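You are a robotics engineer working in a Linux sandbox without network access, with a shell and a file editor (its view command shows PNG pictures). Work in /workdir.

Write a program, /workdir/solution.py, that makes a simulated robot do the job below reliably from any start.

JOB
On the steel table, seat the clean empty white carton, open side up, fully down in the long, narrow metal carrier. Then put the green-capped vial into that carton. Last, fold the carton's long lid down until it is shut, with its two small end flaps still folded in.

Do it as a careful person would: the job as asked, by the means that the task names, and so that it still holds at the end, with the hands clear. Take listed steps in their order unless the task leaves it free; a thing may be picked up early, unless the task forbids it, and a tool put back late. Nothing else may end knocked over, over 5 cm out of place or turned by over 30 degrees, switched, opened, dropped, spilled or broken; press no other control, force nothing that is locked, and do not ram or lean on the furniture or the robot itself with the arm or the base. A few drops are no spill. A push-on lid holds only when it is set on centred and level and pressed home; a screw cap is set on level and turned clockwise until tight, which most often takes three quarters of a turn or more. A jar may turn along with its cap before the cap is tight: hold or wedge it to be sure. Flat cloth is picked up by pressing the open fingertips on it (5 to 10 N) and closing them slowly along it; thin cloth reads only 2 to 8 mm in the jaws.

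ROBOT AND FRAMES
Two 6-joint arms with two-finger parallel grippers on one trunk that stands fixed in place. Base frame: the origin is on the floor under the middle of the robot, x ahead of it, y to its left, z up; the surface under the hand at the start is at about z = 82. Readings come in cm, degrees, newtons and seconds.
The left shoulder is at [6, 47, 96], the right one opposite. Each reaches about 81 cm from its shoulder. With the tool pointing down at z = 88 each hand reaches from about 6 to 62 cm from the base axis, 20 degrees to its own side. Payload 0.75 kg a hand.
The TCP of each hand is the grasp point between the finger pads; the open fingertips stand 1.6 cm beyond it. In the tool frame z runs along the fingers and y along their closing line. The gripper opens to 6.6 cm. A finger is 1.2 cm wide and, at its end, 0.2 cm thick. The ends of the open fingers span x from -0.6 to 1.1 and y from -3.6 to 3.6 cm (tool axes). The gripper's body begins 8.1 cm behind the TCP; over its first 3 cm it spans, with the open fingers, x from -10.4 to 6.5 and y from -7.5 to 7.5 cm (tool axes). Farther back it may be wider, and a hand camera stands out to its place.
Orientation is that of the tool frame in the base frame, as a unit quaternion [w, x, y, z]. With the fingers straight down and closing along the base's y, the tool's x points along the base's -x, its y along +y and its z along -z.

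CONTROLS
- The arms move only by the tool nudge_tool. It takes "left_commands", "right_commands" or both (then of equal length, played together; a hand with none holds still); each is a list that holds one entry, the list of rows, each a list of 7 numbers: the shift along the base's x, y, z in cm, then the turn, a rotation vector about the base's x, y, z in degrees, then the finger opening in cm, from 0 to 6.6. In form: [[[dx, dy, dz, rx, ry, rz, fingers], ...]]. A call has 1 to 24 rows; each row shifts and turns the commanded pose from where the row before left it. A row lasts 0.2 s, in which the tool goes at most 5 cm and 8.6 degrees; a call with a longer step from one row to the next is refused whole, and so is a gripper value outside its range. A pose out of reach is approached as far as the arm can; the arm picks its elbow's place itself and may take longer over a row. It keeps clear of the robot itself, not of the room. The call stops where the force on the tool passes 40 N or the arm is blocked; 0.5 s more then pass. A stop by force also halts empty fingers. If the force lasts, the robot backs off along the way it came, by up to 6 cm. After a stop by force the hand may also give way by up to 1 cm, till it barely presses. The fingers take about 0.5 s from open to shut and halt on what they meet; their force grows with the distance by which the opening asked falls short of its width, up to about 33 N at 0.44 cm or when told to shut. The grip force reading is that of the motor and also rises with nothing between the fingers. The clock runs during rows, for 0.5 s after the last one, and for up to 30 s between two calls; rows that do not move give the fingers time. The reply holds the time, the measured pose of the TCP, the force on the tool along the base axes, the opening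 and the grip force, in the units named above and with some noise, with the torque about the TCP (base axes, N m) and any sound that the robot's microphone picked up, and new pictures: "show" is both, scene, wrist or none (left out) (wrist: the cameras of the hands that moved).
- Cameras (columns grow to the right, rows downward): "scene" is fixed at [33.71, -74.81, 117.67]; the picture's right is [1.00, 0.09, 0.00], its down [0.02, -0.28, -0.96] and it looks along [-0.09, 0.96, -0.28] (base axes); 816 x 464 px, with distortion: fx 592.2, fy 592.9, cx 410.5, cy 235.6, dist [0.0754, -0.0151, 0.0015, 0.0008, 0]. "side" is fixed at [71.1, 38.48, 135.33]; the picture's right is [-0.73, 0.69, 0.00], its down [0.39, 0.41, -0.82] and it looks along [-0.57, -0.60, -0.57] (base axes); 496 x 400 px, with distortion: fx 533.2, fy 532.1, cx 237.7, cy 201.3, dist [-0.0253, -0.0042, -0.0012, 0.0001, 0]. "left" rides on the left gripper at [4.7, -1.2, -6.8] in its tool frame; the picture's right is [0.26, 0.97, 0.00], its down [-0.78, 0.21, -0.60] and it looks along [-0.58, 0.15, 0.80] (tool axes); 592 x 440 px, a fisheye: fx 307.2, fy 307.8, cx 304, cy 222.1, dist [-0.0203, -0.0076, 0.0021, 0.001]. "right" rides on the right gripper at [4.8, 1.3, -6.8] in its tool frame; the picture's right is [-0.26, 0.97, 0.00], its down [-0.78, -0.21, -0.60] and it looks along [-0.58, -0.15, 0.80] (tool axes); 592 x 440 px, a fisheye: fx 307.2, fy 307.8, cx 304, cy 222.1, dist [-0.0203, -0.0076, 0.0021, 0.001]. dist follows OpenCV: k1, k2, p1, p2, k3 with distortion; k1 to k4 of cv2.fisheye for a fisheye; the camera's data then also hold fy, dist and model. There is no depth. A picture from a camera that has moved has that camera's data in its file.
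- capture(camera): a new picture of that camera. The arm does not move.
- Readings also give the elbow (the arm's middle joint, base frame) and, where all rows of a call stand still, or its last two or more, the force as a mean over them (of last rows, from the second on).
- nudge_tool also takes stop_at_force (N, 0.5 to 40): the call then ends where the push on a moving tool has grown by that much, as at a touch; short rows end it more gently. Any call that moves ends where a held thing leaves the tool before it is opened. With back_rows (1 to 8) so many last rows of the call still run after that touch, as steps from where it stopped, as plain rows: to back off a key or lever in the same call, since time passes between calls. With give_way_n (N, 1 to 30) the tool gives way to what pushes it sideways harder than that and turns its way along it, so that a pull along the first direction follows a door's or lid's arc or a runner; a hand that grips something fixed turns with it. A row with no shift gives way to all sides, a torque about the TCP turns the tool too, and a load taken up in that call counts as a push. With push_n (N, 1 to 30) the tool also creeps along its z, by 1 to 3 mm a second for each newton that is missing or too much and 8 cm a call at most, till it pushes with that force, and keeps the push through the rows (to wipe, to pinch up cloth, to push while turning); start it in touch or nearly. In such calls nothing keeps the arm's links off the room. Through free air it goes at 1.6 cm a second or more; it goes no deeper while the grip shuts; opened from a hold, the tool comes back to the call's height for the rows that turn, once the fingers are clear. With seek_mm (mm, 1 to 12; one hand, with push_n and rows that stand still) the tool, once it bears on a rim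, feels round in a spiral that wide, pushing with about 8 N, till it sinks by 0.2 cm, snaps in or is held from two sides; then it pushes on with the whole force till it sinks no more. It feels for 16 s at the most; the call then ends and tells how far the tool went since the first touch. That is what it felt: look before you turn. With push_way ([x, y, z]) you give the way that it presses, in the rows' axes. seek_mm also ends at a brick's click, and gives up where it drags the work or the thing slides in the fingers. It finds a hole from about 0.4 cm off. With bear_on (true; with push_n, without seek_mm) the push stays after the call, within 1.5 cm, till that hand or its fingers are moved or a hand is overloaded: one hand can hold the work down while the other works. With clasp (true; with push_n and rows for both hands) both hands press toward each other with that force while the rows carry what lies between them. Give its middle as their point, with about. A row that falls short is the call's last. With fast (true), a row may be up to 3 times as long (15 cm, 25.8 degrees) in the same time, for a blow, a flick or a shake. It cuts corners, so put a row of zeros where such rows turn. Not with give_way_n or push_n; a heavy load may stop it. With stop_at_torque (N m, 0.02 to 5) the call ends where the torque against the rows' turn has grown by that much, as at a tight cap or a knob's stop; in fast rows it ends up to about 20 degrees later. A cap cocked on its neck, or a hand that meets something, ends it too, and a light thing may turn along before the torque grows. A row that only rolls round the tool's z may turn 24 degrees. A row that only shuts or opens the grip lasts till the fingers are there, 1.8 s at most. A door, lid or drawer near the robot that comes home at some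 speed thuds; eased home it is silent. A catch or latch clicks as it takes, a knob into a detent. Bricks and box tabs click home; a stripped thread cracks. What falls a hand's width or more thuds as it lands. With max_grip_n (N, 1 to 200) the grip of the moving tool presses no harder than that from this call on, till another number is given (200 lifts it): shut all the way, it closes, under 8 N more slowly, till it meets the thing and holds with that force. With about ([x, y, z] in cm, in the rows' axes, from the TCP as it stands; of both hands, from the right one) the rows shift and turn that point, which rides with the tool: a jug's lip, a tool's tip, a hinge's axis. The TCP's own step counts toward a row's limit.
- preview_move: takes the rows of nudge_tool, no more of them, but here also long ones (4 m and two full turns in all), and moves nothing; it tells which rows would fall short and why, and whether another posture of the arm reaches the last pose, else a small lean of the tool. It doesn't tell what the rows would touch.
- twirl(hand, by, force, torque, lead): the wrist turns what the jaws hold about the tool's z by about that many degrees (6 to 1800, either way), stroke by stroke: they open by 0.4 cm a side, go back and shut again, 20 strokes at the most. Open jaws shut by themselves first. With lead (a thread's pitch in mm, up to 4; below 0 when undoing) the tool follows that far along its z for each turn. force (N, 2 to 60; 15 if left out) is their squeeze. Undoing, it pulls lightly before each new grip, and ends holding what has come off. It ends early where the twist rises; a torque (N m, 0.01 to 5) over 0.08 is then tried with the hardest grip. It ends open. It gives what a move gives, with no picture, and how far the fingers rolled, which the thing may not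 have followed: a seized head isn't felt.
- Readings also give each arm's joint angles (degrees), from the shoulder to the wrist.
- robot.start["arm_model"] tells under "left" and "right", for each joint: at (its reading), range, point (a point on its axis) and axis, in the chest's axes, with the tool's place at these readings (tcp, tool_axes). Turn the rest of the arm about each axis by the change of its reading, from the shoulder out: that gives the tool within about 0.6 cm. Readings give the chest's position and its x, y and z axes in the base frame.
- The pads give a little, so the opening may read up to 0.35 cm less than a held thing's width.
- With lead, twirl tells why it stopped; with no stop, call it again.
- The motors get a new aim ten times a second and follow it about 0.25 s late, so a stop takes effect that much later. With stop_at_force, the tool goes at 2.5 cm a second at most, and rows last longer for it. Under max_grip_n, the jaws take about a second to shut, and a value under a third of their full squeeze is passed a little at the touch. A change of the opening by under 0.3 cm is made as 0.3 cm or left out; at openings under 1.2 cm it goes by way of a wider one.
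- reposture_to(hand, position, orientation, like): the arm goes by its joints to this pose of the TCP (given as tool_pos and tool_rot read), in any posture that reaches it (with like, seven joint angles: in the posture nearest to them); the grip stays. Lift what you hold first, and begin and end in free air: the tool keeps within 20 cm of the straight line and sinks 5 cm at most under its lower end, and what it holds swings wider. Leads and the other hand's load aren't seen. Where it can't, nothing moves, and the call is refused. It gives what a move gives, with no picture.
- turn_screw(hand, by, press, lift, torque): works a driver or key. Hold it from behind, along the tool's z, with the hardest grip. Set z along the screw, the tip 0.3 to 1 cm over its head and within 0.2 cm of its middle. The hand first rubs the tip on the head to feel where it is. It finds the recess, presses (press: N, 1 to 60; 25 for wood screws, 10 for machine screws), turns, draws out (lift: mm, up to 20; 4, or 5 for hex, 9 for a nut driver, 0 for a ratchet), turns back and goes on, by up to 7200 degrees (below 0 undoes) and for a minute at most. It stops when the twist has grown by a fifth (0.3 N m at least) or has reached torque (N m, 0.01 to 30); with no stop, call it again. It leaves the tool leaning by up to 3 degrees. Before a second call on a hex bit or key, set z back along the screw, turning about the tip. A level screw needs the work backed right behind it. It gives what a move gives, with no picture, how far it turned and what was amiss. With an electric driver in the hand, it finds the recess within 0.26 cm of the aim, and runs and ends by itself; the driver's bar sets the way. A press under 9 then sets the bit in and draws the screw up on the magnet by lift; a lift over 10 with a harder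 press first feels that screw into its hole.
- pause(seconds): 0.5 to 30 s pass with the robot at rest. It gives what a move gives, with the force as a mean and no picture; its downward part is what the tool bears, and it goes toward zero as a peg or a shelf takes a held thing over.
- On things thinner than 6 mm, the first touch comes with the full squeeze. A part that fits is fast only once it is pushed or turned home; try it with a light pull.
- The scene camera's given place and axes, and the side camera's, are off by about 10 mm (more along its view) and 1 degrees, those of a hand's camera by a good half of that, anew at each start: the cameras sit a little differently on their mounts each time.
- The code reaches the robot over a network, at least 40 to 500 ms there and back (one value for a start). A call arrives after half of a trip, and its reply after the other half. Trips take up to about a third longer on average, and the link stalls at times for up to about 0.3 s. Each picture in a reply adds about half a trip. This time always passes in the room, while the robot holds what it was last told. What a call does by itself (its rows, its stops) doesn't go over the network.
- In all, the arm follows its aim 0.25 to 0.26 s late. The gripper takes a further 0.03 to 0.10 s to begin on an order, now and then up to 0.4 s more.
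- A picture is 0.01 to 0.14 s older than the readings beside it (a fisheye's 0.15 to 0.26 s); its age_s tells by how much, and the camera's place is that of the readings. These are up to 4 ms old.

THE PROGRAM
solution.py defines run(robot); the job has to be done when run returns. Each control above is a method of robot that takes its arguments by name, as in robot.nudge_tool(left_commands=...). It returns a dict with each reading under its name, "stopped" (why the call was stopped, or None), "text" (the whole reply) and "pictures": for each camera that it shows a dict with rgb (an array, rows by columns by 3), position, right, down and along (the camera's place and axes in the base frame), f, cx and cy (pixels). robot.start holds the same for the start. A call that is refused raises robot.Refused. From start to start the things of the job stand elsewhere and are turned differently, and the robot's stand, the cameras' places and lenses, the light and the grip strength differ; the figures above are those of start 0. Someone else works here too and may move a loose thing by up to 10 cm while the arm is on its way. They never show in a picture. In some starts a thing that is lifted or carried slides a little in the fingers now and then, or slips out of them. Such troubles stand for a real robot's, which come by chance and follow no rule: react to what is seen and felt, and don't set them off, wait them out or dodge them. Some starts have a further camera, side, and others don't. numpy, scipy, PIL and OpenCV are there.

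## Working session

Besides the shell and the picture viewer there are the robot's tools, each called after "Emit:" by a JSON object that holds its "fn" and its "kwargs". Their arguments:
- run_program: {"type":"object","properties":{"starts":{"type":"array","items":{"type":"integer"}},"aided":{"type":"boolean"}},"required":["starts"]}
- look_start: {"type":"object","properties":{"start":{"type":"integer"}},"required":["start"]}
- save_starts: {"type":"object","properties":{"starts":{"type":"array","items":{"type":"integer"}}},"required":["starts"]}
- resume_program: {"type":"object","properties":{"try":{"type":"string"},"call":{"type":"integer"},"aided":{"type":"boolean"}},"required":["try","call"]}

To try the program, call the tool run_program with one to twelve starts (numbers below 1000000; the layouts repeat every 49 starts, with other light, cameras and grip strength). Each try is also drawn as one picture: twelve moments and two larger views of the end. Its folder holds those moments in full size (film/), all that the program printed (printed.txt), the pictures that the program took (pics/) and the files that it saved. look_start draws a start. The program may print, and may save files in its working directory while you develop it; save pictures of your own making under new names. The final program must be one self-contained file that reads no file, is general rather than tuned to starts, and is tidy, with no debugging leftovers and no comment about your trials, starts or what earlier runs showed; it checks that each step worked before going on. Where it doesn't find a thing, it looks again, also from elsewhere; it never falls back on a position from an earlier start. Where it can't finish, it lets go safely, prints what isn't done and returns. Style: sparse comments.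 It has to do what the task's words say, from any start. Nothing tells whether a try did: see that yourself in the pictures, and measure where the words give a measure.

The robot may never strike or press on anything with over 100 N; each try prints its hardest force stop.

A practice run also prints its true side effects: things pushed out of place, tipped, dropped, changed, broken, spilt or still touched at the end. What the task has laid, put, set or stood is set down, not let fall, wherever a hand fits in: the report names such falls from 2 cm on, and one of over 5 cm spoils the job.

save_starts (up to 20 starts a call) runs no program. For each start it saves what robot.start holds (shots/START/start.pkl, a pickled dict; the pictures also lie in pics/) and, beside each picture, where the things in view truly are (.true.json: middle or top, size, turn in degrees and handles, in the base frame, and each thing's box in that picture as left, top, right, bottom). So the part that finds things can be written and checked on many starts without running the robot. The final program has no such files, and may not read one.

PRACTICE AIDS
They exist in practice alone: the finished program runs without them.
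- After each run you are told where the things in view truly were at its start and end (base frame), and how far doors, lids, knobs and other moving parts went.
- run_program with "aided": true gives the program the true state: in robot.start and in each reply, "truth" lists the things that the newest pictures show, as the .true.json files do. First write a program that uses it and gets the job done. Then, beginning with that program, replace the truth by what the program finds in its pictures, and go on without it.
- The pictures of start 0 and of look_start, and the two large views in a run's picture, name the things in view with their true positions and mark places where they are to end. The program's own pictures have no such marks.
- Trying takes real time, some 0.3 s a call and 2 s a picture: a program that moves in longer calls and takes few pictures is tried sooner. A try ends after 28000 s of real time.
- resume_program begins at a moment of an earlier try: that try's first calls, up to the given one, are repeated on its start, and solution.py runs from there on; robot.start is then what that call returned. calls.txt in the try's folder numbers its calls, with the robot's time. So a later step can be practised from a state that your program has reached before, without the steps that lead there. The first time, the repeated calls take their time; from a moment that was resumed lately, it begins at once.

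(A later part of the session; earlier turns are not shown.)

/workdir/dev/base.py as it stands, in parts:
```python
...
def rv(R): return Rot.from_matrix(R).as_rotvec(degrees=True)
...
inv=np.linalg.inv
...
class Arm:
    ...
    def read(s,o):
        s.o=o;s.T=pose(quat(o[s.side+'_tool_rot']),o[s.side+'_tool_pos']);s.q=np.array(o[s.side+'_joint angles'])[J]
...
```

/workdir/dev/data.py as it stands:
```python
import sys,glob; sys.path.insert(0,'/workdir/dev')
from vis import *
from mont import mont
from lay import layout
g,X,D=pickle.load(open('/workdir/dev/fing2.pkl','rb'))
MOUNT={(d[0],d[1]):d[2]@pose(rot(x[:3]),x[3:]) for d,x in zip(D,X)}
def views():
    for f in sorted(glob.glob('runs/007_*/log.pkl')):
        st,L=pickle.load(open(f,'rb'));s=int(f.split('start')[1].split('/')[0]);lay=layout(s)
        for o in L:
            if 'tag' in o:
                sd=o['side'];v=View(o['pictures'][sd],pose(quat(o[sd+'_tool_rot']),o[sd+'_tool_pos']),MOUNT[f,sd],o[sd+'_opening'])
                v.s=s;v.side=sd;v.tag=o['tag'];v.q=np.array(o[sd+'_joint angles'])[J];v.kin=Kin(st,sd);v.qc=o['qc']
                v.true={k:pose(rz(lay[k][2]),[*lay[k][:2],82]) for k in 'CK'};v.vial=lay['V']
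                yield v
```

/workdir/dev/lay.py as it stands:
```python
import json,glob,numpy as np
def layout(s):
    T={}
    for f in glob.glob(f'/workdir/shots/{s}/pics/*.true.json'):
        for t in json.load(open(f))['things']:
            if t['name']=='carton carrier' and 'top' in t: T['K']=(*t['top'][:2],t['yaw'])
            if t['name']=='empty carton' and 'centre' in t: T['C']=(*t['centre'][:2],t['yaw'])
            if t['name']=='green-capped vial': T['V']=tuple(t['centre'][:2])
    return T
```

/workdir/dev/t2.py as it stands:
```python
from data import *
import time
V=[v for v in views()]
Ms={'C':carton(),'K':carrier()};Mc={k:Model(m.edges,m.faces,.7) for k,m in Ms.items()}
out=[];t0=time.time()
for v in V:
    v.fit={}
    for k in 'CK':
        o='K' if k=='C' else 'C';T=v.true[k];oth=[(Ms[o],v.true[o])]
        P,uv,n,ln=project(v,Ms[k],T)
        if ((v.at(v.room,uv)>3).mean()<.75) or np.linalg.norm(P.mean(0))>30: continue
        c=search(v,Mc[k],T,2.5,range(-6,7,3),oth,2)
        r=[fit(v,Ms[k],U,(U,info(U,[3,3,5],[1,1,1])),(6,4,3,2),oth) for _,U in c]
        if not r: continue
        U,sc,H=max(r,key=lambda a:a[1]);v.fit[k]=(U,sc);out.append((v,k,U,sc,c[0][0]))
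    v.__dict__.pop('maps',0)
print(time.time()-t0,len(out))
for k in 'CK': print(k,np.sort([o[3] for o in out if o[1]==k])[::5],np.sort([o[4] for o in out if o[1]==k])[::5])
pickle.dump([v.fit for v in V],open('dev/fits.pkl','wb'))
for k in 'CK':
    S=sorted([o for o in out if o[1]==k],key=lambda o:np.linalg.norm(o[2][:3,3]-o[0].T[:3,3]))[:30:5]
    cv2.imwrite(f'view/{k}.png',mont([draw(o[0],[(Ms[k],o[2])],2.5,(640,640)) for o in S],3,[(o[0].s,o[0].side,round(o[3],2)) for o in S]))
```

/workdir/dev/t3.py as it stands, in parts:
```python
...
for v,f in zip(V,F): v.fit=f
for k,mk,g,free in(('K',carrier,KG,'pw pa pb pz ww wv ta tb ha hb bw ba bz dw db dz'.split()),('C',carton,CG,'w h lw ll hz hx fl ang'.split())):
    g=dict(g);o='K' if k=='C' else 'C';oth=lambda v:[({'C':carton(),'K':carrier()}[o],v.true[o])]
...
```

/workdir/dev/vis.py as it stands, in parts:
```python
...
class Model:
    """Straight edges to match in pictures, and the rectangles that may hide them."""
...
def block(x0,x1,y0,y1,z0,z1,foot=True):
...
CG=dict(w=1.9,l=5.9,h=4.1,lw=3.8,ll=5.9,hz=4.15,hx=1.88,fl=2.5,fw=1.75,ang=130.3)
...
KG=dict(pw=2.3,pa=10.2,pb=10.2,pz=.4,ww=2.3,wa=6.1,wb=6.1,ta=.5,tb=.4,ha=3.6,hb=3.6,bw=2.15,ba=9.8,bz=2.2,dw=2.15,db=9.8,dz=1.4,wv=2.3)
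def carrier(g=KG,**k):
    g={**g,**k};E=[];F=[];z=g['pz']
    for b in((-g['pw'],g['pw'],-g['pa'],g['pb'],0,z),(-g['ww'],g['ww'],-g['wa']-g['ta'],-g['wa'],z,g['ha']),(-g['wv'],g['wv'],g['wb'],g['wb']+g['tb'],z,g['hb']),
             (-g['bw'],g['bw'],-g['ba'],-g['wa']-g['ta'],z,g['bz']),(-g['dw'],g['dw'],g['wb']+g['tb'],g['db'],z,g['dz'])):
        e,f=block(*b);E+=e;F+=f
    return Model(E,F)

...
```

View /workdir/view/C.png

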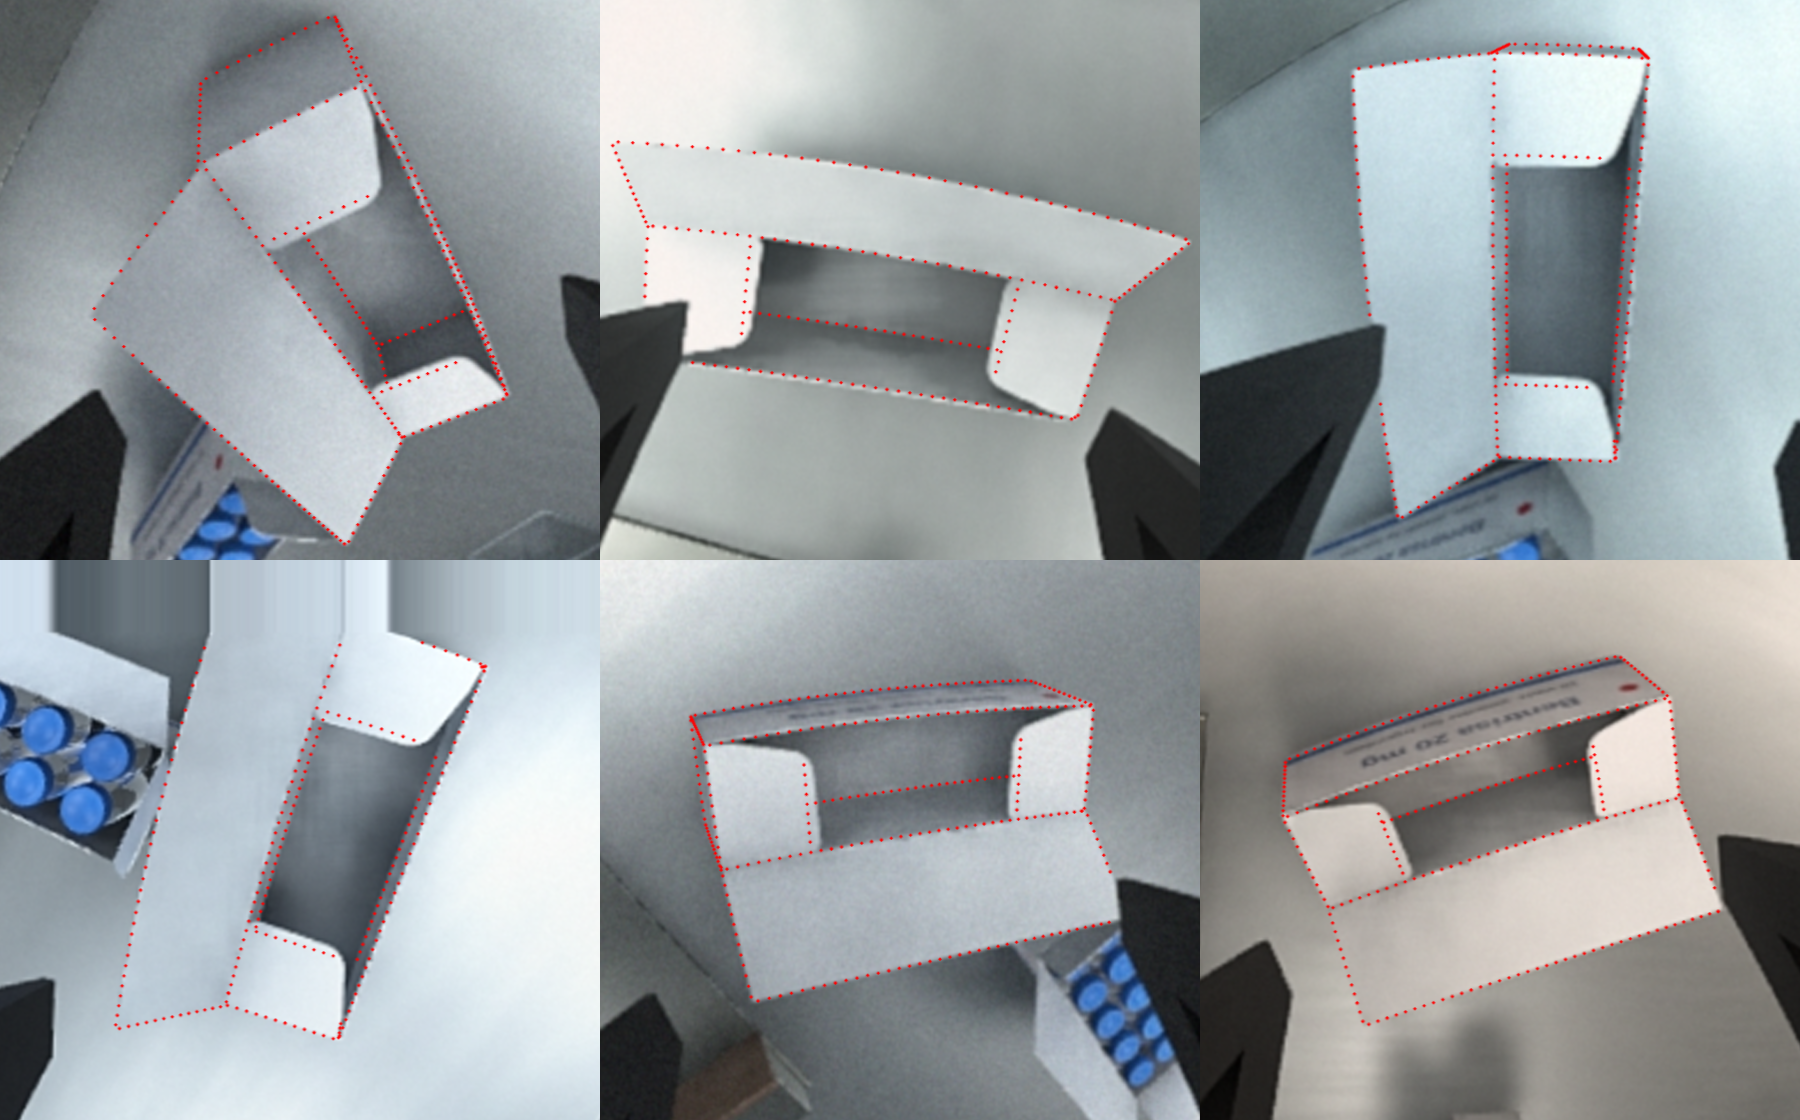

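```bash
cd /workdir; python3 - <<'E'
import re
s=open('dev/vis.py').read()
a=s.index('CG=dict');b=s.index('def carrier')
s=s[:a]+'''CG=dict(w=1.87,l=5.9,h=4.06,lw=3.85,ll=5.9,hz=4.12,hx=1.8,fl=2.9,fw=1.75,ang=130.3,s0=1.8,s1=1.1)
def carton(g=CG,**k):
    g={**g,**k};w,l,h=g['w'],g['l'],g['h'];E,F=block(-w,w,-l,l,0,h);F[0][0]=(-w,-l,h-.1);E[3]=[(g['hx']-.03,-l,g['hz']),(g['hx']-.03,l,g['hz'])]
    p=np.array([g['hx'],0,g['hz']]);a=np.radians(g['ang']);d=np.array([-np.cos(a),0,np.sin(a)])*g['lw'];y=np.array([0,g['ll'],0])
    E+=[[p+d-y,p+d+y],[p-y,p+d-y],[p+y,p+d+y]];F.append([p-y,2*y,d])
    for sg in(-1,1):
        E+=[[(-.6,sg*(l-g['fl']),h),(1.6,sg*(l-g['fl']),h)],[(-g['s0'],sg*5.3,h),(-g['s1'],sg*3.6,h)]]
    return Model(E,F)
KG=dict(pw=2.35,pa=10.2,pb=10.2,pz=.33,ww=2.33,wa=6.18,wb=6.18,ta=.35,tb=.28,ha=3.5,hb=3.5,bw=2.08,ba=9.8,bz=2.13,dw=2.15,db=9.83,dz=1.1,wv=2.34)
'''+s[b:]
s=s.replace("s0=1.8,s1=1.1","s0=1.65,s1=1.15")
open('dev/vis.py','w').write(s)
s=open('dev/t3.py').read()
s=s.replace("'pw pa pb pz ww","'pw wa wb pz ww").replace("hx fl ang'","hx fl s0 s1'")
open('dev/t3.py','w').write(s)
E
python3 dev/t2.py; python3 dev/t3.py
cat > dev/t4.py <<'E'
from data import *
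V=[v for v in views()];F=pickle.load(open('dev/fits2.pkl','rb'))
for v,f in zip(V,F):
    if v.s not in(2,16): continue
    for k,(T,sc) in f.items():
        if sc<.62 or (v.tag=='fing' and v.op<6): continue
        true=v.true[k]@inv(T)@v.tool
        print(v.s,v.side[0],k,round(sc,2),v.q.round().astype(int),'dp',true[:3,3]-v.tool[:3,3],'dR',rv(true[:3,:3]@v.tool[:3,:3].T).round(1),'tool',rv(v.tool[:3,:3].T@true[:3,:3]).round(1))
E
python3 dev/t4.py
```

```text
55.67245292663574 133
C [0.67 0.72 0.74 0.76 0.76 0.77 0.78 0.78 0.79 0.8  0.81 0.82 0.83 0.85] [0.25 0.35 0.38 0.4  0.41 0.42 0.42 0.43 0.43 0.44 0.46 0.46 0.48 0.48]
K [0.57 0.7  0.71 0.72 0.74 0.74 0.75 0.76 0.77 0.78 0.79 0.81 0.82] [0.26 0.34 0.36 0.36 0.38 0.39 0.39 0.4  0.41 0.41 0.43 0.44 0.45]
K {'pw': 2.4, 'pa': 10.2, 'pb': 10.2, 'pz': 0.04, 'ww': 2.33, 'wa': 6.15, 'wb': 6.22, 'ta': 0.34, 'tb': 0.28, 'ha': 3.27, 'hb': 3.23, 'bw': 2.05, 'ba': 9.72, 'bz': 1.91, 'dw': 2.12, 'db': 9.85, 'dz': 0.87, 'wv': 2.34} 0.7745785613501256
C {'w': 1.84, 'l': 5.9, 'h': 3.96, 'lw': 3.86, 'll': 5.9, 'hz': 4.05, 'hx': 1.77, 'fl': 2.89, 'fw': 1.75, 'ang': 130.3, 's0': 1.78, 's1': 1.32} 0.8358591256149127
16 l K 0.74 [ 50  33  47  12 109  53] dp [ 0.65 -0.75  0.47] dR [0.7 4.  1.4] tool [-0.3  4.  -1.6]
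16 l C 0.74 [ 48  36  44  -1  95 109] dp [-0.36 -0.55 -0.17] dR [0.2 1.1 0.3] tool [-1.1  0.3 -0.3]
16 l C 0.82 [  46   40   39    0   98 -145] dp [ 0.05 -0.05 -0.11] dR [-1.6  2.3  0.1] tool [-2.  -1.9 -0.2]
16 l C 0.86 [ 44  45  31   1 106 -60] dp [-0.16  0.1  -0.13] dR [-2.3  1.2 -0.1] tool [ 0.5 -2.6  0.2]
16 l C 0.76 [47 42 42  0 98 44] dp [-0.16 -0.14 -0.08] dR [-1.   1.5  0.6] tool [ 1.1  1.4 -0.6]
16 l K 0.84 [64 34 48  0 99 68] dp [-0.35 -0.14 -0.35] dR [-0.5  1.5  1.3] tool [ 0.4  1.6 -1.2]
16 l K 0.77 [ 64  37  45  -1  98 137] dp [ 0.   -0.11 -0.35] dR [-0.7  2.6  1.5] tool [-2.3  1.4 -1.4]
16 l K 0.78 [  61   39   41    0  103 -122] dp [-0.35 -0.09 -0.3 ] dR [-0.8  1.6  1.1] tool [-0.9 -1.6 -1.1]
16 l C 0.73 [ 61  33  66   1  85 -24] dp [-0.03  0.45 -0.32] dR [-1.9  2.2  0.8] tool [ 2.4 -1.8 -0.6]
16 l K 0.81 [ 61  33  66   1  85 -24] dp [-0.05  0.03 -0.11] dR [-0.6  2.7  2.2] tool [ 2.8 -0.4 -2.1]
16 r K 0.83 [ 49  33  46  12 110  53] dp [-0.13  0.16 -0.6 ] dR [ 1.2 -1.3  2.1] tool [-0.6 -1.3 -2.4]
16 r C 0.85 [54 51 25  2 90  2] dp [-0.1   0.08 -0.15] dR [ 0.6 -0.9  2.1] tool [-0.2 -0.9 -2.1]
16 r C 0.83 [  54   53   27    0   84 -122] dp [-0.24  0.01 -0.27] dR [ 0.8 -1.8  1.6] tool [ 1.2  1.4 -1.8]
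16 r C 0.84 [ 56  54  20  -1  87 161] dp [-0.23  0.33 -0.17] dR [-1.  -1.8  1.2] tool [-1.6 -0.3 -1.7]
16 r K 0.78 [ 56  54  20  -1  87 161] dp [-0.06  0.1  -0.12] dR [-0.1 -1.8  1.4] tool [-1.3  0.6 -1.8]
16 r C 0.81 [57 41 44 -1 77 71] dp [-0.36 -0.03 -0.38] dR [ 1.2 -2.4  1.7] tool [-2.  -1.5 -2. ]
16 r K 0.83 [ 65  41  36   0 103  64] dp [-0.31  0.26 -0.44] dR [ 0.5 -1.7  2.3] tool [-0.5 -1.7 -2.3]
16 r K 0.84 [ 63  40  51   1  92 -26] dp [-0.09  0.14 -0.39] dR [ 0.5 -0.4  2.7] tool [ 0.5 -0.4 -2.7]
16 r K 0.85 [  62   49   27    0  106 -130] dp [-0.5   0.27 -0.4 ] dR [-0.1 -2.   2.6] tool [-0.6  2.  -2.5]
16 r K 0.79 [ 65  39  42  -1  97 140] dp [-0.37 -0.23 -0.03] dR [ 1.8 -1.9  3.1] tool [-2.3  1.4 -3.1]
2 l C 0.9 [38 39 50  0 91 59] dp [-0.15  0.34 -0.25] dR [ 3.3 -0.8  1.8] tool [-2.8 -2.  -1.8]
2 l C 0.83 [ 37  39  43  -1  95 145] dp [ 0.19  0.2  -0.35] dR [3.7 0.9 2.3] tool [ 0.3 -3.9 -2.1]
2 l C 0.89 [  35   41   34    0  102 -153] dp [-0.06  0.31 -0.32] dR [2.9 0.5 2.5] tool [ 2.9 -0.8 -2.3]
2 l C 0.9 [ 35  41  45   1  96 -30] dp [ 0.05  0.43 -0.2 ] dR [2.9 0.4 1.8] tool [-0.8  2.7 -2. ]
2 l K 0.75 [ 55  45  40   1  88 -45] dp [ 0.45  1.07 -0.53] dR [1.5 0.2 1.8] tool [ 0.3  1.6 -1.7]
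2 l K 0.82 [58 44 38  0 90 51] dp [ 0.22  0.66 -0.61] dR [ 2.4 -0.8  1.9] tool [-2.6 -0.7 -1.6]
2 l K 0.79 [ 58  42  45  -2  81 137] dp [ 0.27  0.47 -0.48] dR [ 2.6 -0.1  2. ] tool [-0.2 -2.9 -1.6]
2 r C 0.87 [55 47 46  0 52 47] dp [-0.37  0.19 -0.25] dR [ 1.6 -0.8 -1.2] tool [-1.  -1.6  1.2]
2 r C 0.83 [ 53  47  44   2  56 -47] dp [-0.25  0.18  0.18] dR [ 0.5  0.9 -1.5] tool [-0.1  0.   1.8]
2 r C 0.89 [  54   52   38   -1   52 -162] dp [-0.47  0.29 -0.05] dR [ 1.1 -1.1 -1.8] tool [-0.8  1.9  1.3]
2 r C 0.89 [ 56  45  42  -2  61 142] dp [-0.47  0.45  0.  ] dR [ 0.5 -0.7 -2.1] tool [-1.5 -0.2  1.7]
2 r K 0.81 [ 56  45  42  -2  61 142] dp [-0.39  0.34 -0.23] dR [ 0.6 -0.5 -1.6] tool [-1.2  0.   1.3]
2 r K 0.85 [  50   48   30    0  105 -113] dp [-0.08  0.2  -0.39] dR [-0.  -0.9 -2.2] tool [0.3 0.8 2.2]
2 r K 0.79 [  53    4  126  -51    3 -137] dp [-0.84  0.6  -0.2 ] dR [ 0.4 -1.4 -1. ] tool [-1.5  1.   0.1]
2 r K 0.89 [54 40 46 -1 94 80] dp [-0.33  0.3  -0.37] dR [-0.2 -1.8 -2.3] tool [-0.6 -1.7  2.3]
2 r K 0.83 [ 50  40  48   1  95 -39] dp [-0.23  0.44 -0.14] dR [-1.5 -1.2 -2.1] tool [1.2 1.4 2.1]
```

```bash
cd /workdir; ls; ls dev runs; cat dev/base.py
```

```text
dev
pics
runs
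shots
solution.py
start0
view
dev:
__pycache__
a1.py
a2.py
a3.py
base.py
data.py
fing.pkl
fing.py
fing2.pkl
fing2.py
fits.pkl
fits2.pkl
fr.pkl
kin0.py
lay.py
mont.py
reach.py
t1.py
t2.py
t3.py
t4.py
tab.py
vis.py

runs:
004_start0
005_start0
007_start1
007_start13
007_start16
007_start2
007_start24
007_start42
import numpy as np, pickle, cv2
from scipy.spatial.transform import Rotation as Rot
np.set_printoptions(precision=2,suppress=True,linewidth=200)
def quat(q): return Rot.from_quat([q[1],q[2],q[3],q[0]]).as_matrix()
DOWN=np.diag([-1.,1,-1])
def rot(v): return Rot.from_rotvec(v,degrees=True).as_matrix()
def rv(R): return Rot.from_matrix(R).as_rotvec(degrees=True)
def rz(a): return rot([0,0,a])
def ry(a): return rot([0,a,0])
def rx(a): return rot([a,0,0])
def pose(R=np.eye(3),p=(0,0,0)):
    T=np.eye(4);T[:3,:3]=R;T[:3,3]=p;return T
inv=np.linalg.inv
J=[0,1,3,4,5,6]
class Kin:
    def __init__(s,start,side):
        m=start['arm_model'][side]
        s.at=np.array(m['at'])[J];s.ax=np.array(m['axis'])[J];s.ax/=np.linalg.norm(s.ax,axis=1)[:,None]
        s.pt=np.array(m['point'])[J]+start['chest position'];s.lim=np.array(m['range'])[J]
        s.T0=pose(Rot.from_matrix(np.array(m['tool_axes']).T).as_matrix(),np.array(m['tcp'])+start['chest position'])
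    def fk(s,q,jac=False):
        T=np.eye(4);A=[];P=[]
        for a,p,d in zip(s.ax,s.pt,q-s.at):
            A.append(T[:3,:3]@a);P.append(T[:3,:3]@p+T[:3,3])
            r=rot(a*d);T=T@pose(r,p-r@p)
        T=T@s.T0
        if not jac: return T
        A=np.array(A);return T,np.vstack([np.radians(np.cross(A,T[:3,3]-np.array(P))).T,A.T])
    def ik(s,G,q):
        q=np.array(q,float)
        for _ in range(60):
            T,Jm=s.fk(q,True);e=np.r_[G[:3,3]-T[:3,3],rv(G[:3,:3]@T[:3,:3].T)]
            if np.abs(e).max()<1e-3: break
            d=np.linalg.solve(Jm.T@Jm+1e-5*np.eye(6),Jm.T@e);q+=d*min(1,15/np.abs(d).max())
        return q
LOG=[]
class Arm:
    def __init__(s,robot,side):
        s.r=robot;s.side=side;s.k=Kin(robot.start,side);s.read(robot.start);s.C=s.T.copy();s.op=6.6;s.qc=s.q.copy()
    def read(s,o):
        s.o=o;s.T=pose(quat(o[s.side+'_tool_rot']),o[s.side+'_tool_pos']);s.q=np.array(o[s.side+'_joint angles'])[J]
    def play(s,poses,op=None,show='none',hold=0,**k):
        if op is not None:s.op=op
        rows=[]
        for T in poses:
            rows.append([*map(float,T[:3,3]-s.C[:3,3]),*map(float,rv(T[:3,:3]@s.C[:3,:3].T)),s.op]);s.C=T;s.qc=s.k.ik(T,s.qc)
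        rows+=[[0,0,0,0,0,0,s.op]]*hold
        while rows:
            o=s.r.nudge_tool(**{s.side+'_commands':[rows[:24]]},show=show if len(rows)<=24 else 'none',**k);rows=rows[24:]
        s.read(o);o['qc']=s.qc.copy();o['side']=s.side;LOG.append(o)
        return o
    def go(s,p=None,R=None,step=2.5,turn=8,**k):
        p=s.C[:3,3] if p is None else np.array(p,float);R=s.C[:3,:3] if R is None else R
        d=p-s.C[:3,3];w=rv(R@s.C[:3,:3].T)
        n=max(1,int(np.ceil(max(np.linalg.norm(d)/step,np.linalg.norm(w)/turn))))
        return s.play([pose(rot(w*i/n)@s.C[:3,:3],s.C[:3,3]+d*i/n) for i in range(1,n+1)],**k)
    def goq(s,q,n=1,**k):
        return s.play([s.k.fk(s.qc+(q-s.qc)*i/n) for i in range(1,n+1)],**k)
    def say(s,tag=''):
        o=s.o;print(tag,s.side,o['t'],'q',s.q,'qc-q',s.qc-s.q,'err',s.T[:3,3]-s.C[:3,3],'F',o[s.side+'_ft_force'],'op',o[s.side+'_opening'],o['stopped'] or '')

class Cam:
    def __init__(s,pic):
        s.pic=pic;s.rgb=pic['rgb'];s.h,s.w=s.rgb.shape[:2]
        s.T=pose(Rot.from_matrix(np.array([pic['right'],pic['down'],pic['along']]).T).as_matrix(),pic['position'])
        s.f=np.array([pic['f'],pic.get('fy',pic['f'])]);s.c=np.array([pic['cx'],pic['cy']]);s.k=np.array(pic['dist']);s.fish=pic['model']=='fisheye'
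    def px(s,P):
        x,y,z=P[...,0],P[...,1],P[...,2];k=s.k
        if s.fish:
            r=np.hypot(x,y)+1e-9;t=np.arctan2(r,z);u=t*t
            g=t*(1+u*(k[0]+u*(k[1]+u*(k[2]+u*k[3]))))/r
            return np.stack([x*g,y*g],-1)*s.f+s.c
        z=np.maximum(z,1e-3);x=np.clip(x/z,-1.5,1.5);y=np.clip(y/z,-1.5,1.5);u=x*x+y*y;g=1+u*(k[0]+u*(k[1]+u*k[4]))
        return np.stack([x*g+2*k[2]*x*y+k[3]*(u+2*x*x),y*g+k[2]*(u+2*y*y)+2*k[3]*x*y],-1)*s.f+s.c
    def ray(s,uv):
        d=(np.asarray(uv,float)-s.c)/s.f;r=np.linalg.norm(d,axis=-1)+1e-9;t=r.copy();k=s.k
        for _ in range(8):
            u=t*t;t=r/(1+u*(k[0]+u*(k[1]+u*(k[2]+u*k[3]))))
        return np.concatenate([d*(np.sin(t)/r)[...,None],np.cos(t)[...,None]],-1)
def tf(T,P): return np.asarray(P)@T[:3,:3].T+T[:3,3]

def unit(v): return np.asarray(v,float)/np.linalg.norm(v)
def turn(a,u,v): return np.degrees(np.arctan2(np.cross(u,v)@a,u@v-(u@a)*(v@a)))
def aik(k,G):
    sh,el,wr=k.pt[1],k.pt[2],k.pt[4];a=k.ax
    w=tf(G@inv(k.T0),wr)-sh;u,f=el-sh,wr-el;lu,lf=np.linalg.norm(u),np.linalg.norm(f)
    c=(w@w-lu*lu-lf*lf)/(2*lu*lf)
    if c>0.99: return None
    d0=turn(a[0],wr-sh,w);d2=np.degrees(np.arccos(c))-turn(a[2],u,f)
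    d1=turn(a[1],u+rot(a[2]*d2)@f,rot(-a[0]*d0)@w)
    M=(rot(a[0]*d0)@rot(a[1]*d1)@rot(a[2]*d2)).T@G[:3,:3]@k.T0[:3,:3].T
    t=M@a[5];d3=turn(a[3],a[5],t)
    d4=turn(a[4],a[5],rot(-a[3]*d3)@t)
    d5=turn(a[5],a[4],(rot(a[3]*d3)@rot(a[4]*d4)).T@M@a[4])
    q=(k.at+[d0,d1,d2,d3,d4,d5]+180)%360-180
    return q if np.all((q>k.lim[:,0]+5)&(q<k.lim[:,1]-5)) else None
def travel(A,G,**k):
    q=aik(A.k,G)
    if q is None: return None
    n=1
    while True:
        P=[A.k.fk(A.qc+(q-A.qc)*i/n) for i in range(n+1)]
        m=max(max(np.linalg.norm(b[:3,3]-a[:3,3])/3.5,np.linalg.norm(rv(b[:3,:3]@a[:3,:3].T))/8.3) for a,b in zip(P,P[1:]))
        if m<=1: break
        n=int(n*m)+1
    return A.play(P[1:],**k)
def view(A,c,yaw,d,lean=0):
    sh=A.k.pt[1];u=unit([*(np.array(c[:2])-sh[:2]),0])
    for t in range(lean,60,5):
        R=rot(np.cross(u,[0,0,1])*t)@rz(yaw)@DOWN
        G=pose(R,np.array(c)-R@[-1.5,0,d])
        if aik(A.k,G) is not None: return G
```

```bash
cd /workdir; cat dev/vis.py; cat dev/lay.py; cat solution.py
```

```text
from base import *

class Model:
    """Straight edges to match in pictures, and the rectangles that may hide them."""
    def __init__(s,edges,faces=(),gap=0.3):
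        s.edges=np.array(edges,float);P=[];D=[];I=[]
        for i,(a,b) in enumerate(s.edges):
            n=max(2,round(np.linalg.norm(b-a)/gap))
            P+=[a+(b-a)*(k+.5)/n for k in range(n)];D+=[unit(b-a)]*n;I+=[i]*n
        s.P,s.D,s.I=np.array(P),np.array(D),np.array(I)
        s.faces=np.array(faces,float).reshape(-1,3,3)
        k=np.arange(len(P));s.near=((s.I[:,None]==s.I)*np.exp(-.5*((k[:,None]-k)/1.5)**2)).astype(np.float32)
    def hides(s,eye,P):
        if not len(s.faces): return np.zeros(len(P),bool)
        o,u,v=s.faces.transpose(1,0,2);n=np.cross(u,v);d=P-eye
        t=((o-eye)*n).sum(1)/(d@n.T+1e-12);h=eye+t[...,None]*d[:,None]-o
        a=(h*u).sum(2)/(u*u).sum(1);b=(h*v).sum(2)/(v*v).sum(1)
        off=np.abs(((P[:,None]-o)*n).sum(2))/np.linalg.norm(n,axis=1)
        return ((t>0)&(t<1)&(off>.03)&(np.abs(a-.5)<.5)&(np.abs(b-.5)<.5)).any(1)

def block(x0,x1,y0,y1,z0,z1,foot=True):
    c=[(x0,y0),(x1,y0),(x1,y1),(x0,y1)];E=[];F=[[(x0,y0,z1),(x1-x0,0,0),(0,y1-y0,0)]]
    for a,b in zip(c,c[1:]+c[:1]):
        E.append([(*a,z1),(*b,z1)])
        if z1-z0>.6: E.append([(*a,z0),(*a,z1)])
        if foot: E.append([(*a,z0),(*b,z0)])
        F.append([(*a,z0),(b[0]-a[0],b[1]-a[1],0),(0,0,z1-z0)])
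    return E,F

CG=dict(w=1.87,l=5.9,h=4.06,lw=3.85,ll=5.9,hz=4.12,hx=1.8,fl=2.9,fw=1.75,ang=130.3,s0=1.65,s1=1.15)
def carton(g=CG,**k):
    g={**g,**k};w,l,h=g['w'],g['l'],g['h'];E,F=block(-w,w,-l,l,0,h);F[0][0]=(-w,-l,h-.1);E[3]=[(g['hx']-.03,-l,g['hz']),(g['hx']-.03,l,g['hz'])]
    p=np.array([g['hx'],0,g['hz']]);a=np.radians(g['ang']);d=np.array([-np.cos(a),0,np.sin(a)])*g['lw'];y=np.array([0,g['ll'],0])
    E+=[[p+d-y,p+d+y],[p-y,p+d-y],[p+y,p+d+y]];F.append([p-y,2*y,d])
    for sg in(-1,1):
        E+=[[(-.6,sg*(l-g['fl']),h),(1.6,sg*(l-g['fl']),h)],[(-g['s0'],sg*5.3,h),(-g['s1'],sg*3.6,h)]]
    return Model(E,F)
KG=dict(pw=2.35,pa=10.2,pb=10.2,pz=.33,ww=2.33,wa=6.18,wb=6.18,ta=.35,tb=.28,ha=3.5,hb=3.5,bw=2.08,ba=9.8,bz=2.13,dw=2.15,db=9.83,dz=1.1,wv=2.34)
def carrier(g=KG,**k):
    g={**g,**k};E=[];F=[];z=g['pz']
    for b in((-g['pw'],g['pw'],-g['pa'],g['pb'],0,z),(-g['ww'],g['ww'],-g['wa']-g['ta'],-g['wa'],z,g['ha']),(-g['wv'],g['wv'],g['wb'],g['wb']+g['tb'],z,g['hb']),
             (-g['bw'],g['bw'],-g['ba'],-g['wa']-g['ta'],z,g['bz']),(-g['dw'],g['dw'],g['wb']+g['tb'],g['db'],z,g['dz'])):
        e,f=block(*b);E+=e;F+=f
    return Model(E,F)

def finger_lines(op):
    out=[]
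    for sg in(-1,1):
        P=lambda x,d,z:(x,sg*(op/2+d),z)
        out+=[[P(.8,.29,1.4),P(1.2,1.135,-.6)],[P(.65,0,1.6),P(-.1,0,1.59)],[P(-.27,.01,1.4),P(-1.47,.34,-1.9)]]
    return out

class View(Cam):
    def __init__(s,pic,tool=None,mount=None,op=None):
        super().__init__(pic);s.tool=tool;s.op=op
        if mount is not None: s.T=tool@mount
        f=cv2.GaussianBlur(s.rgb.astype(np.float32),(0,0),.7)
        g=f.mean(2);s.img=np.dstack([g,(f[...,0]-f[...,2])*.5,(f[...,1]-g)*.7])
        s.free=np.ones((s.h,s.w),np.uint8)
        if s.fish:
            v,u=np.mgrid[:s.h,:s.w];s.free[np.hypot(u-s.c[0],v-s.c[1])>308]=0
        if mount is not None:
            for sg in(-1,1):
                ring=[(.76,.2,1.6),(.76,0,1.6),(-.2,0,1.6),(-2.4,.55,-4.5),(-2.4,.55,-9),(2,4,-9),(2.2,3.2,-4.5),(2,2.6,-3.2),(1.4,1.6,-1.7)]
                ring=np.array(ring+ring[:1]);ring[:,1]=sg*(ring[:,1]+op/2)
                pts=np.concatenate([np.linspace(a,b,8) for a,b in zip(ring,ring[1:])])
                cv2.fillPoly(s.free,[s.px(tf(inv(mount),pts)).round().astype(np.int32)],0)
        s.free[[0,-1]]=0;s.free[:,[0,-1]]=0
        s.room=cv2.distanceTransform(s.free,cv2.DIST_L2,3)
    def at(s,img,uv):
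        uv=np.asarray(uv,np.float32);sh=uv.shape[:-1];uv=uv.reshape(-1,sh[-1],2)
        return cv2.remap(img,uv,None,cv2.INTER_LINEAR).reshape(sh+img.shape[2:])

def project(v,M,T):
    C=inv(v.T)@T;P=tf(C,M.P);uv=v.px(P);t=v.px(P+.02*M.D@C[:3,:3].T)-uv;ln=np.linalg.norm(t,axis=1)+1e-9
    return P,uv,np.stack([t[:,1],-t[:,0]],1)/ln[:,None],ln/.02
def visible(v,M,T,uv,others=()):
    ok=(v.at(v.room,uv)>3)&~M.hides(tf(inv(T),v.T[:3,3]),M.P)
    for N,U in others: ok&=~N.hides(tf(inv(U),v.T[:3,3]),tf(inv(U)@T,M.P))
    return ok
STEP=.5
def strength(v,M,uv,n,ok,R):
    o=np.arange(-R-1,R+1.01,STEP);P=uv[:,None]+o[:,None]*n[:,None];pr=v.at(v.img,P)
    g=(pr[:,4:]-pr[:,:-4])/2*(v.at(v.room,P[:,2:-2])>2.5)[...,None]
    W=M.near*ok;W=W/(W.sum(1,keepdims=True)+1e-9)
    g=np.linalg.norm((W.astype(np.float32)@g.reshape(len(g),-1)).reshape(g.shape),axis=2)
    return o[2:-2],g
def fit(v,M,T,prior,radii=(10,6,3,2),others=(),detail=False):
    """prior: (pose, 6x6 information) for twists about the model's origin."""
    for R in radii:
        P,uv,n,ln=project(v,M,T);ok=visible(v,M,T,uv,others)
        if ok.sum()<12: return T,0,np.zeros((6,6))
        o,g=strength(v,M,uv,n,ok,R)
        peak=np.zeros_like(g);m=(g[:,1:-1]>=g[:,:-2])&(g[:,1:-1]>g[:,2:]);peak[:,1:-1]=m*(g*g/(g*g+2.5**2))[:,1:-1]
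        pos=np.tile(o,(len(g),1));pos[:,1:-1]+=STEP*m*.5*(g[:,:-2]-g[:,2:])/np.minimum(g[:,:-2]-2*g[:,1:-1]+g[:,2:],-1e-6)
        C=inv(v.T)@T;gr=np.stack([((v.px(P+.01*e)-uv)*n).sum(1)/.01 for e in C[:3,:3].T],1)
        A=np.c_[np.radians(np.cross(M.P,gr)),gr];x=np.zeros(6)
        e0=np.r_[rv(T[:3,:3].T@prior[0][:3,:3]),T[:3,:3].T@(prior[0][:3,3]-T[:3,3])]
        base=ok*np.minimum(1,ln*.3/5)
        for s in np.geomspace(R*.5,max(R*.2,.7),6):
            w=peak*np.exp(-.5*((pos-(A@x)[:,None])/s)**2);tot=w.sum(1);tgt=(w*pos).sum(1)/(tot+1e-9);wt=base*tot/(tot+.15)/(s*s*4)
            H=A.T@(A*wt[:,None]);x=np.linalg.solve(H+prior[1],A.T@(wt*tgt)+prior[1]@e0)
        T=T@pose(rot(x[:3]),x[3:])
    hit=(peak*np.exp(-.5*((pos-(A@x)[:,None])/1.)**2)).max(1)
    if detail: return T,hit,base,uv+n*tgt[:,None],n,wt
    return T,(hit*base).sum()/(base.sum()+5),H
def draw(v,items,z=2,box=None):
    im=cv2.resize(v.rgb[...,::-1],None,fx=z,fy=z,interpolation=cv2.INTER_CUBIC);allp=[]
    for M,T in items:
        P,uv,n,ln=project(v,M,T);ok=visible(v,M,T,uv);allp+=list(uv[ok])
        for p in uv[ok]: cv2.circle(im,tuple(int(c) for c in ((p+.5)*z-.5)*8),int(8*max(1,z/3)),(0,0,255),-1,cv2.LINE_AA,3)
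    if box and allp:
        c=(np.min(allp,0)+np.max(allp,0))/2*z;im=cv2.getRectSubPix(im,box,tuple(map(float,c)))
    return im

BINS=12
def edge_maps(v):
    if not hasattr(v,'maps'):
        y,x=np.mgrid[-8:9,-8:9];maps=[];inside=(v.room>4)
        for a in np.arange(BINS)*np.pi/BINS:
            n=x*np.cos(a)+y*np.sin(a);t=y*np.cos(a)-x*np.sin(a)
            k=n*np.exp(-n*n/2-t*t/24);k/=(k*n).sum()
            g=cv2.filter2D(v.img,-1,k.astype(np.float32));g=np.einsum('ijk,ijk->ij',g,g)*inside
            maps.append(g)
        maps=np.array(maps);maps*=maps>=.5*maps.max(0);maps=maps/(maps+2.0**2)
        maps=np.array([cv2.GaussianBlur(cv2.dilate(m,np.ones((3,3))),(0,0),1.2) for m in maps])
        busy=cv2.GaussianBlur(maps.mean(0),(0,0),8)
        v.maps=(maps-busy)*inside
    return v.maps
def search(v,M,T,half,turns,others=(),keep=3):
    """Slides the model over the table round T; returns the best (score, pose)."""
    maps=edge_maps(v);step=np.linalg.norm(T[:3,3]-v.T[:3,3])/v.f[0]*3.5
    a=np.arange(-round(half/step),round(half/step)+1)*step;G=np.stack(np.meshgrid(a,a),-1).reshape(-1,2).astype(np.float32);out=[]
    for t in turns:
        U=pose(rz(t)@T[:3,:3],T[:3,3]);P,uv,n,ln=project(v,M,U);ok=visible(v,M,U,uv,others)
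        if ok.sum()<10: continue
        P,uv,n=P[ok],uv[ok],n[ok];w=np.minimum(1,ln[ok]/(3.5/step)).astype(np.float32)
        Jx,Jy=[(v.px(P+e)-v.px(P-e)).astype(np.float32)/2 for e in v.T[:2,:3]]
        uv=uv.astype(np.float32)+.5
        u=np.clip(uv[:,:1]+Jx[:,:1]*G[:,0]+Jy[:,:1]*G[:,1],0,v.w-1).astype(np.int32)
        r=np.clip(uv[:,1:]+Jx[:,1:]*G[:,0]+Jy[:,1:]*G[:,1],0,v.h-1).astype(np.int32)
        b=np.round(np.arctan2(n[:,1],n[:,0])/np.pi*BINS).astype(np.int32)%BINS
        sc=w@maps.ravel()[(b[:,None]*v.h+r)*v.w+u]/(w.sum()+len(M.P)*.1)
        k=sc.argmax();U[:2,3]+=G[k];out.append((float(sc[k]),U))
    return sorted(out,key=lambda c:-c[0])[:keep]
def info(T,rot_sd,pos_sd):
    R=np.kron(np.eye(2),T[:3,:3]);return R.T@np.diag(1/np.r_[rot_sd,pos_sd]**2)@R
import json,glob,numpy as np
def layout(s):
    T={}
    for f in glob.glob(f'/workdir/shots/{s}/pics/*.true.json'):
        for t in json.load(open(f))['things']:
            if t['name']=='carton carrier' and 'top' in t: T['K']=(*t['top'][:2],t['yaw'])
            if t['name']=='empty carton' and 'centre' in t: T['C']=(*t['centre'][:2],t['yaw'])
            if t['name']=='green-capped vial': T['V']=tuple(t['centre'][:2])
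    return T
import sys; sys.path.insert(0,'/workdir/dev')
from base import *
def run(robot):
    rng=np.random.default_rng(int(robot.start['left_tool_pos'][0]*100))
    T={}
    for t in robot.start['truth']:
        if 'top' in t: T[t['name']]=(np.array(t['top']),t['yaw'])
        if t['name']=='green-capped vial': V=np.array(t['centre'])
    L=Arm(robot,'left');R=Arm(robot,'right')
    def snap(A,tag):
        o=robot.capture(camera=A.side);A.o['pictures']=o['pictures'];A.o['tag']=tag
        if 'truth' in o: A.o['truth']=o['truth']
    park={'left':[28,42,108],'right':[28,-42,108]}
    travel(R,pose(DOWN,park['right']))
    for A,B in((L,R),(R,L)):
        sg=1 if A is L else -1
        travel(A,pose(ry(15)@DOWN,[34,8*sg,104]),hold=2);snap(A,'fing')
        for op in(4,2):
            A.play([],op=op,hold=4);snap(A,'fing')
        A.op=6.6
        for name in('empty carton','carton carrier'):
            c,yaw=T[name]
            for i in range(4):
                for _ in range(20):
                    G=view(A,c+[0,0,2],yaw+90*i+rng.normal()*12,rng.uniform(11,19))
                    if G is not None and G[2,3]>93: break
                else: continue
                travel(A,G,hold=2);snap(A,name)
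        G=view(A,V,rng.uniform(-60,60),12)
        if G is not None and G[2,3]>92: travel(A,G,hold=2);snap(A,'vial')
        for i in range(7):
            G=view(A,[rng.uniform(26,52),sg*rng.uniform(-10,22),84],rng.uniform(-180,180),13,int(rng.uniform(0,25)))
            if G is None or G[2,3]<94: continue
            travel(A,G,hold=1)
            q=A.qc.copy();s=rng.choice([-1,1],6)*[1.5,3,3,2.5,2.5,2];s[2]=-np.sign(s[1])*3 if q[2]>26 else 0
            for m in(1,0,1,0): A.goq(q+m*s,2)
        travel(A,pose(DOWN,park[A.side]))
    pickle.dump((robot.start,LOG),open('log.pkl','wb'))
```

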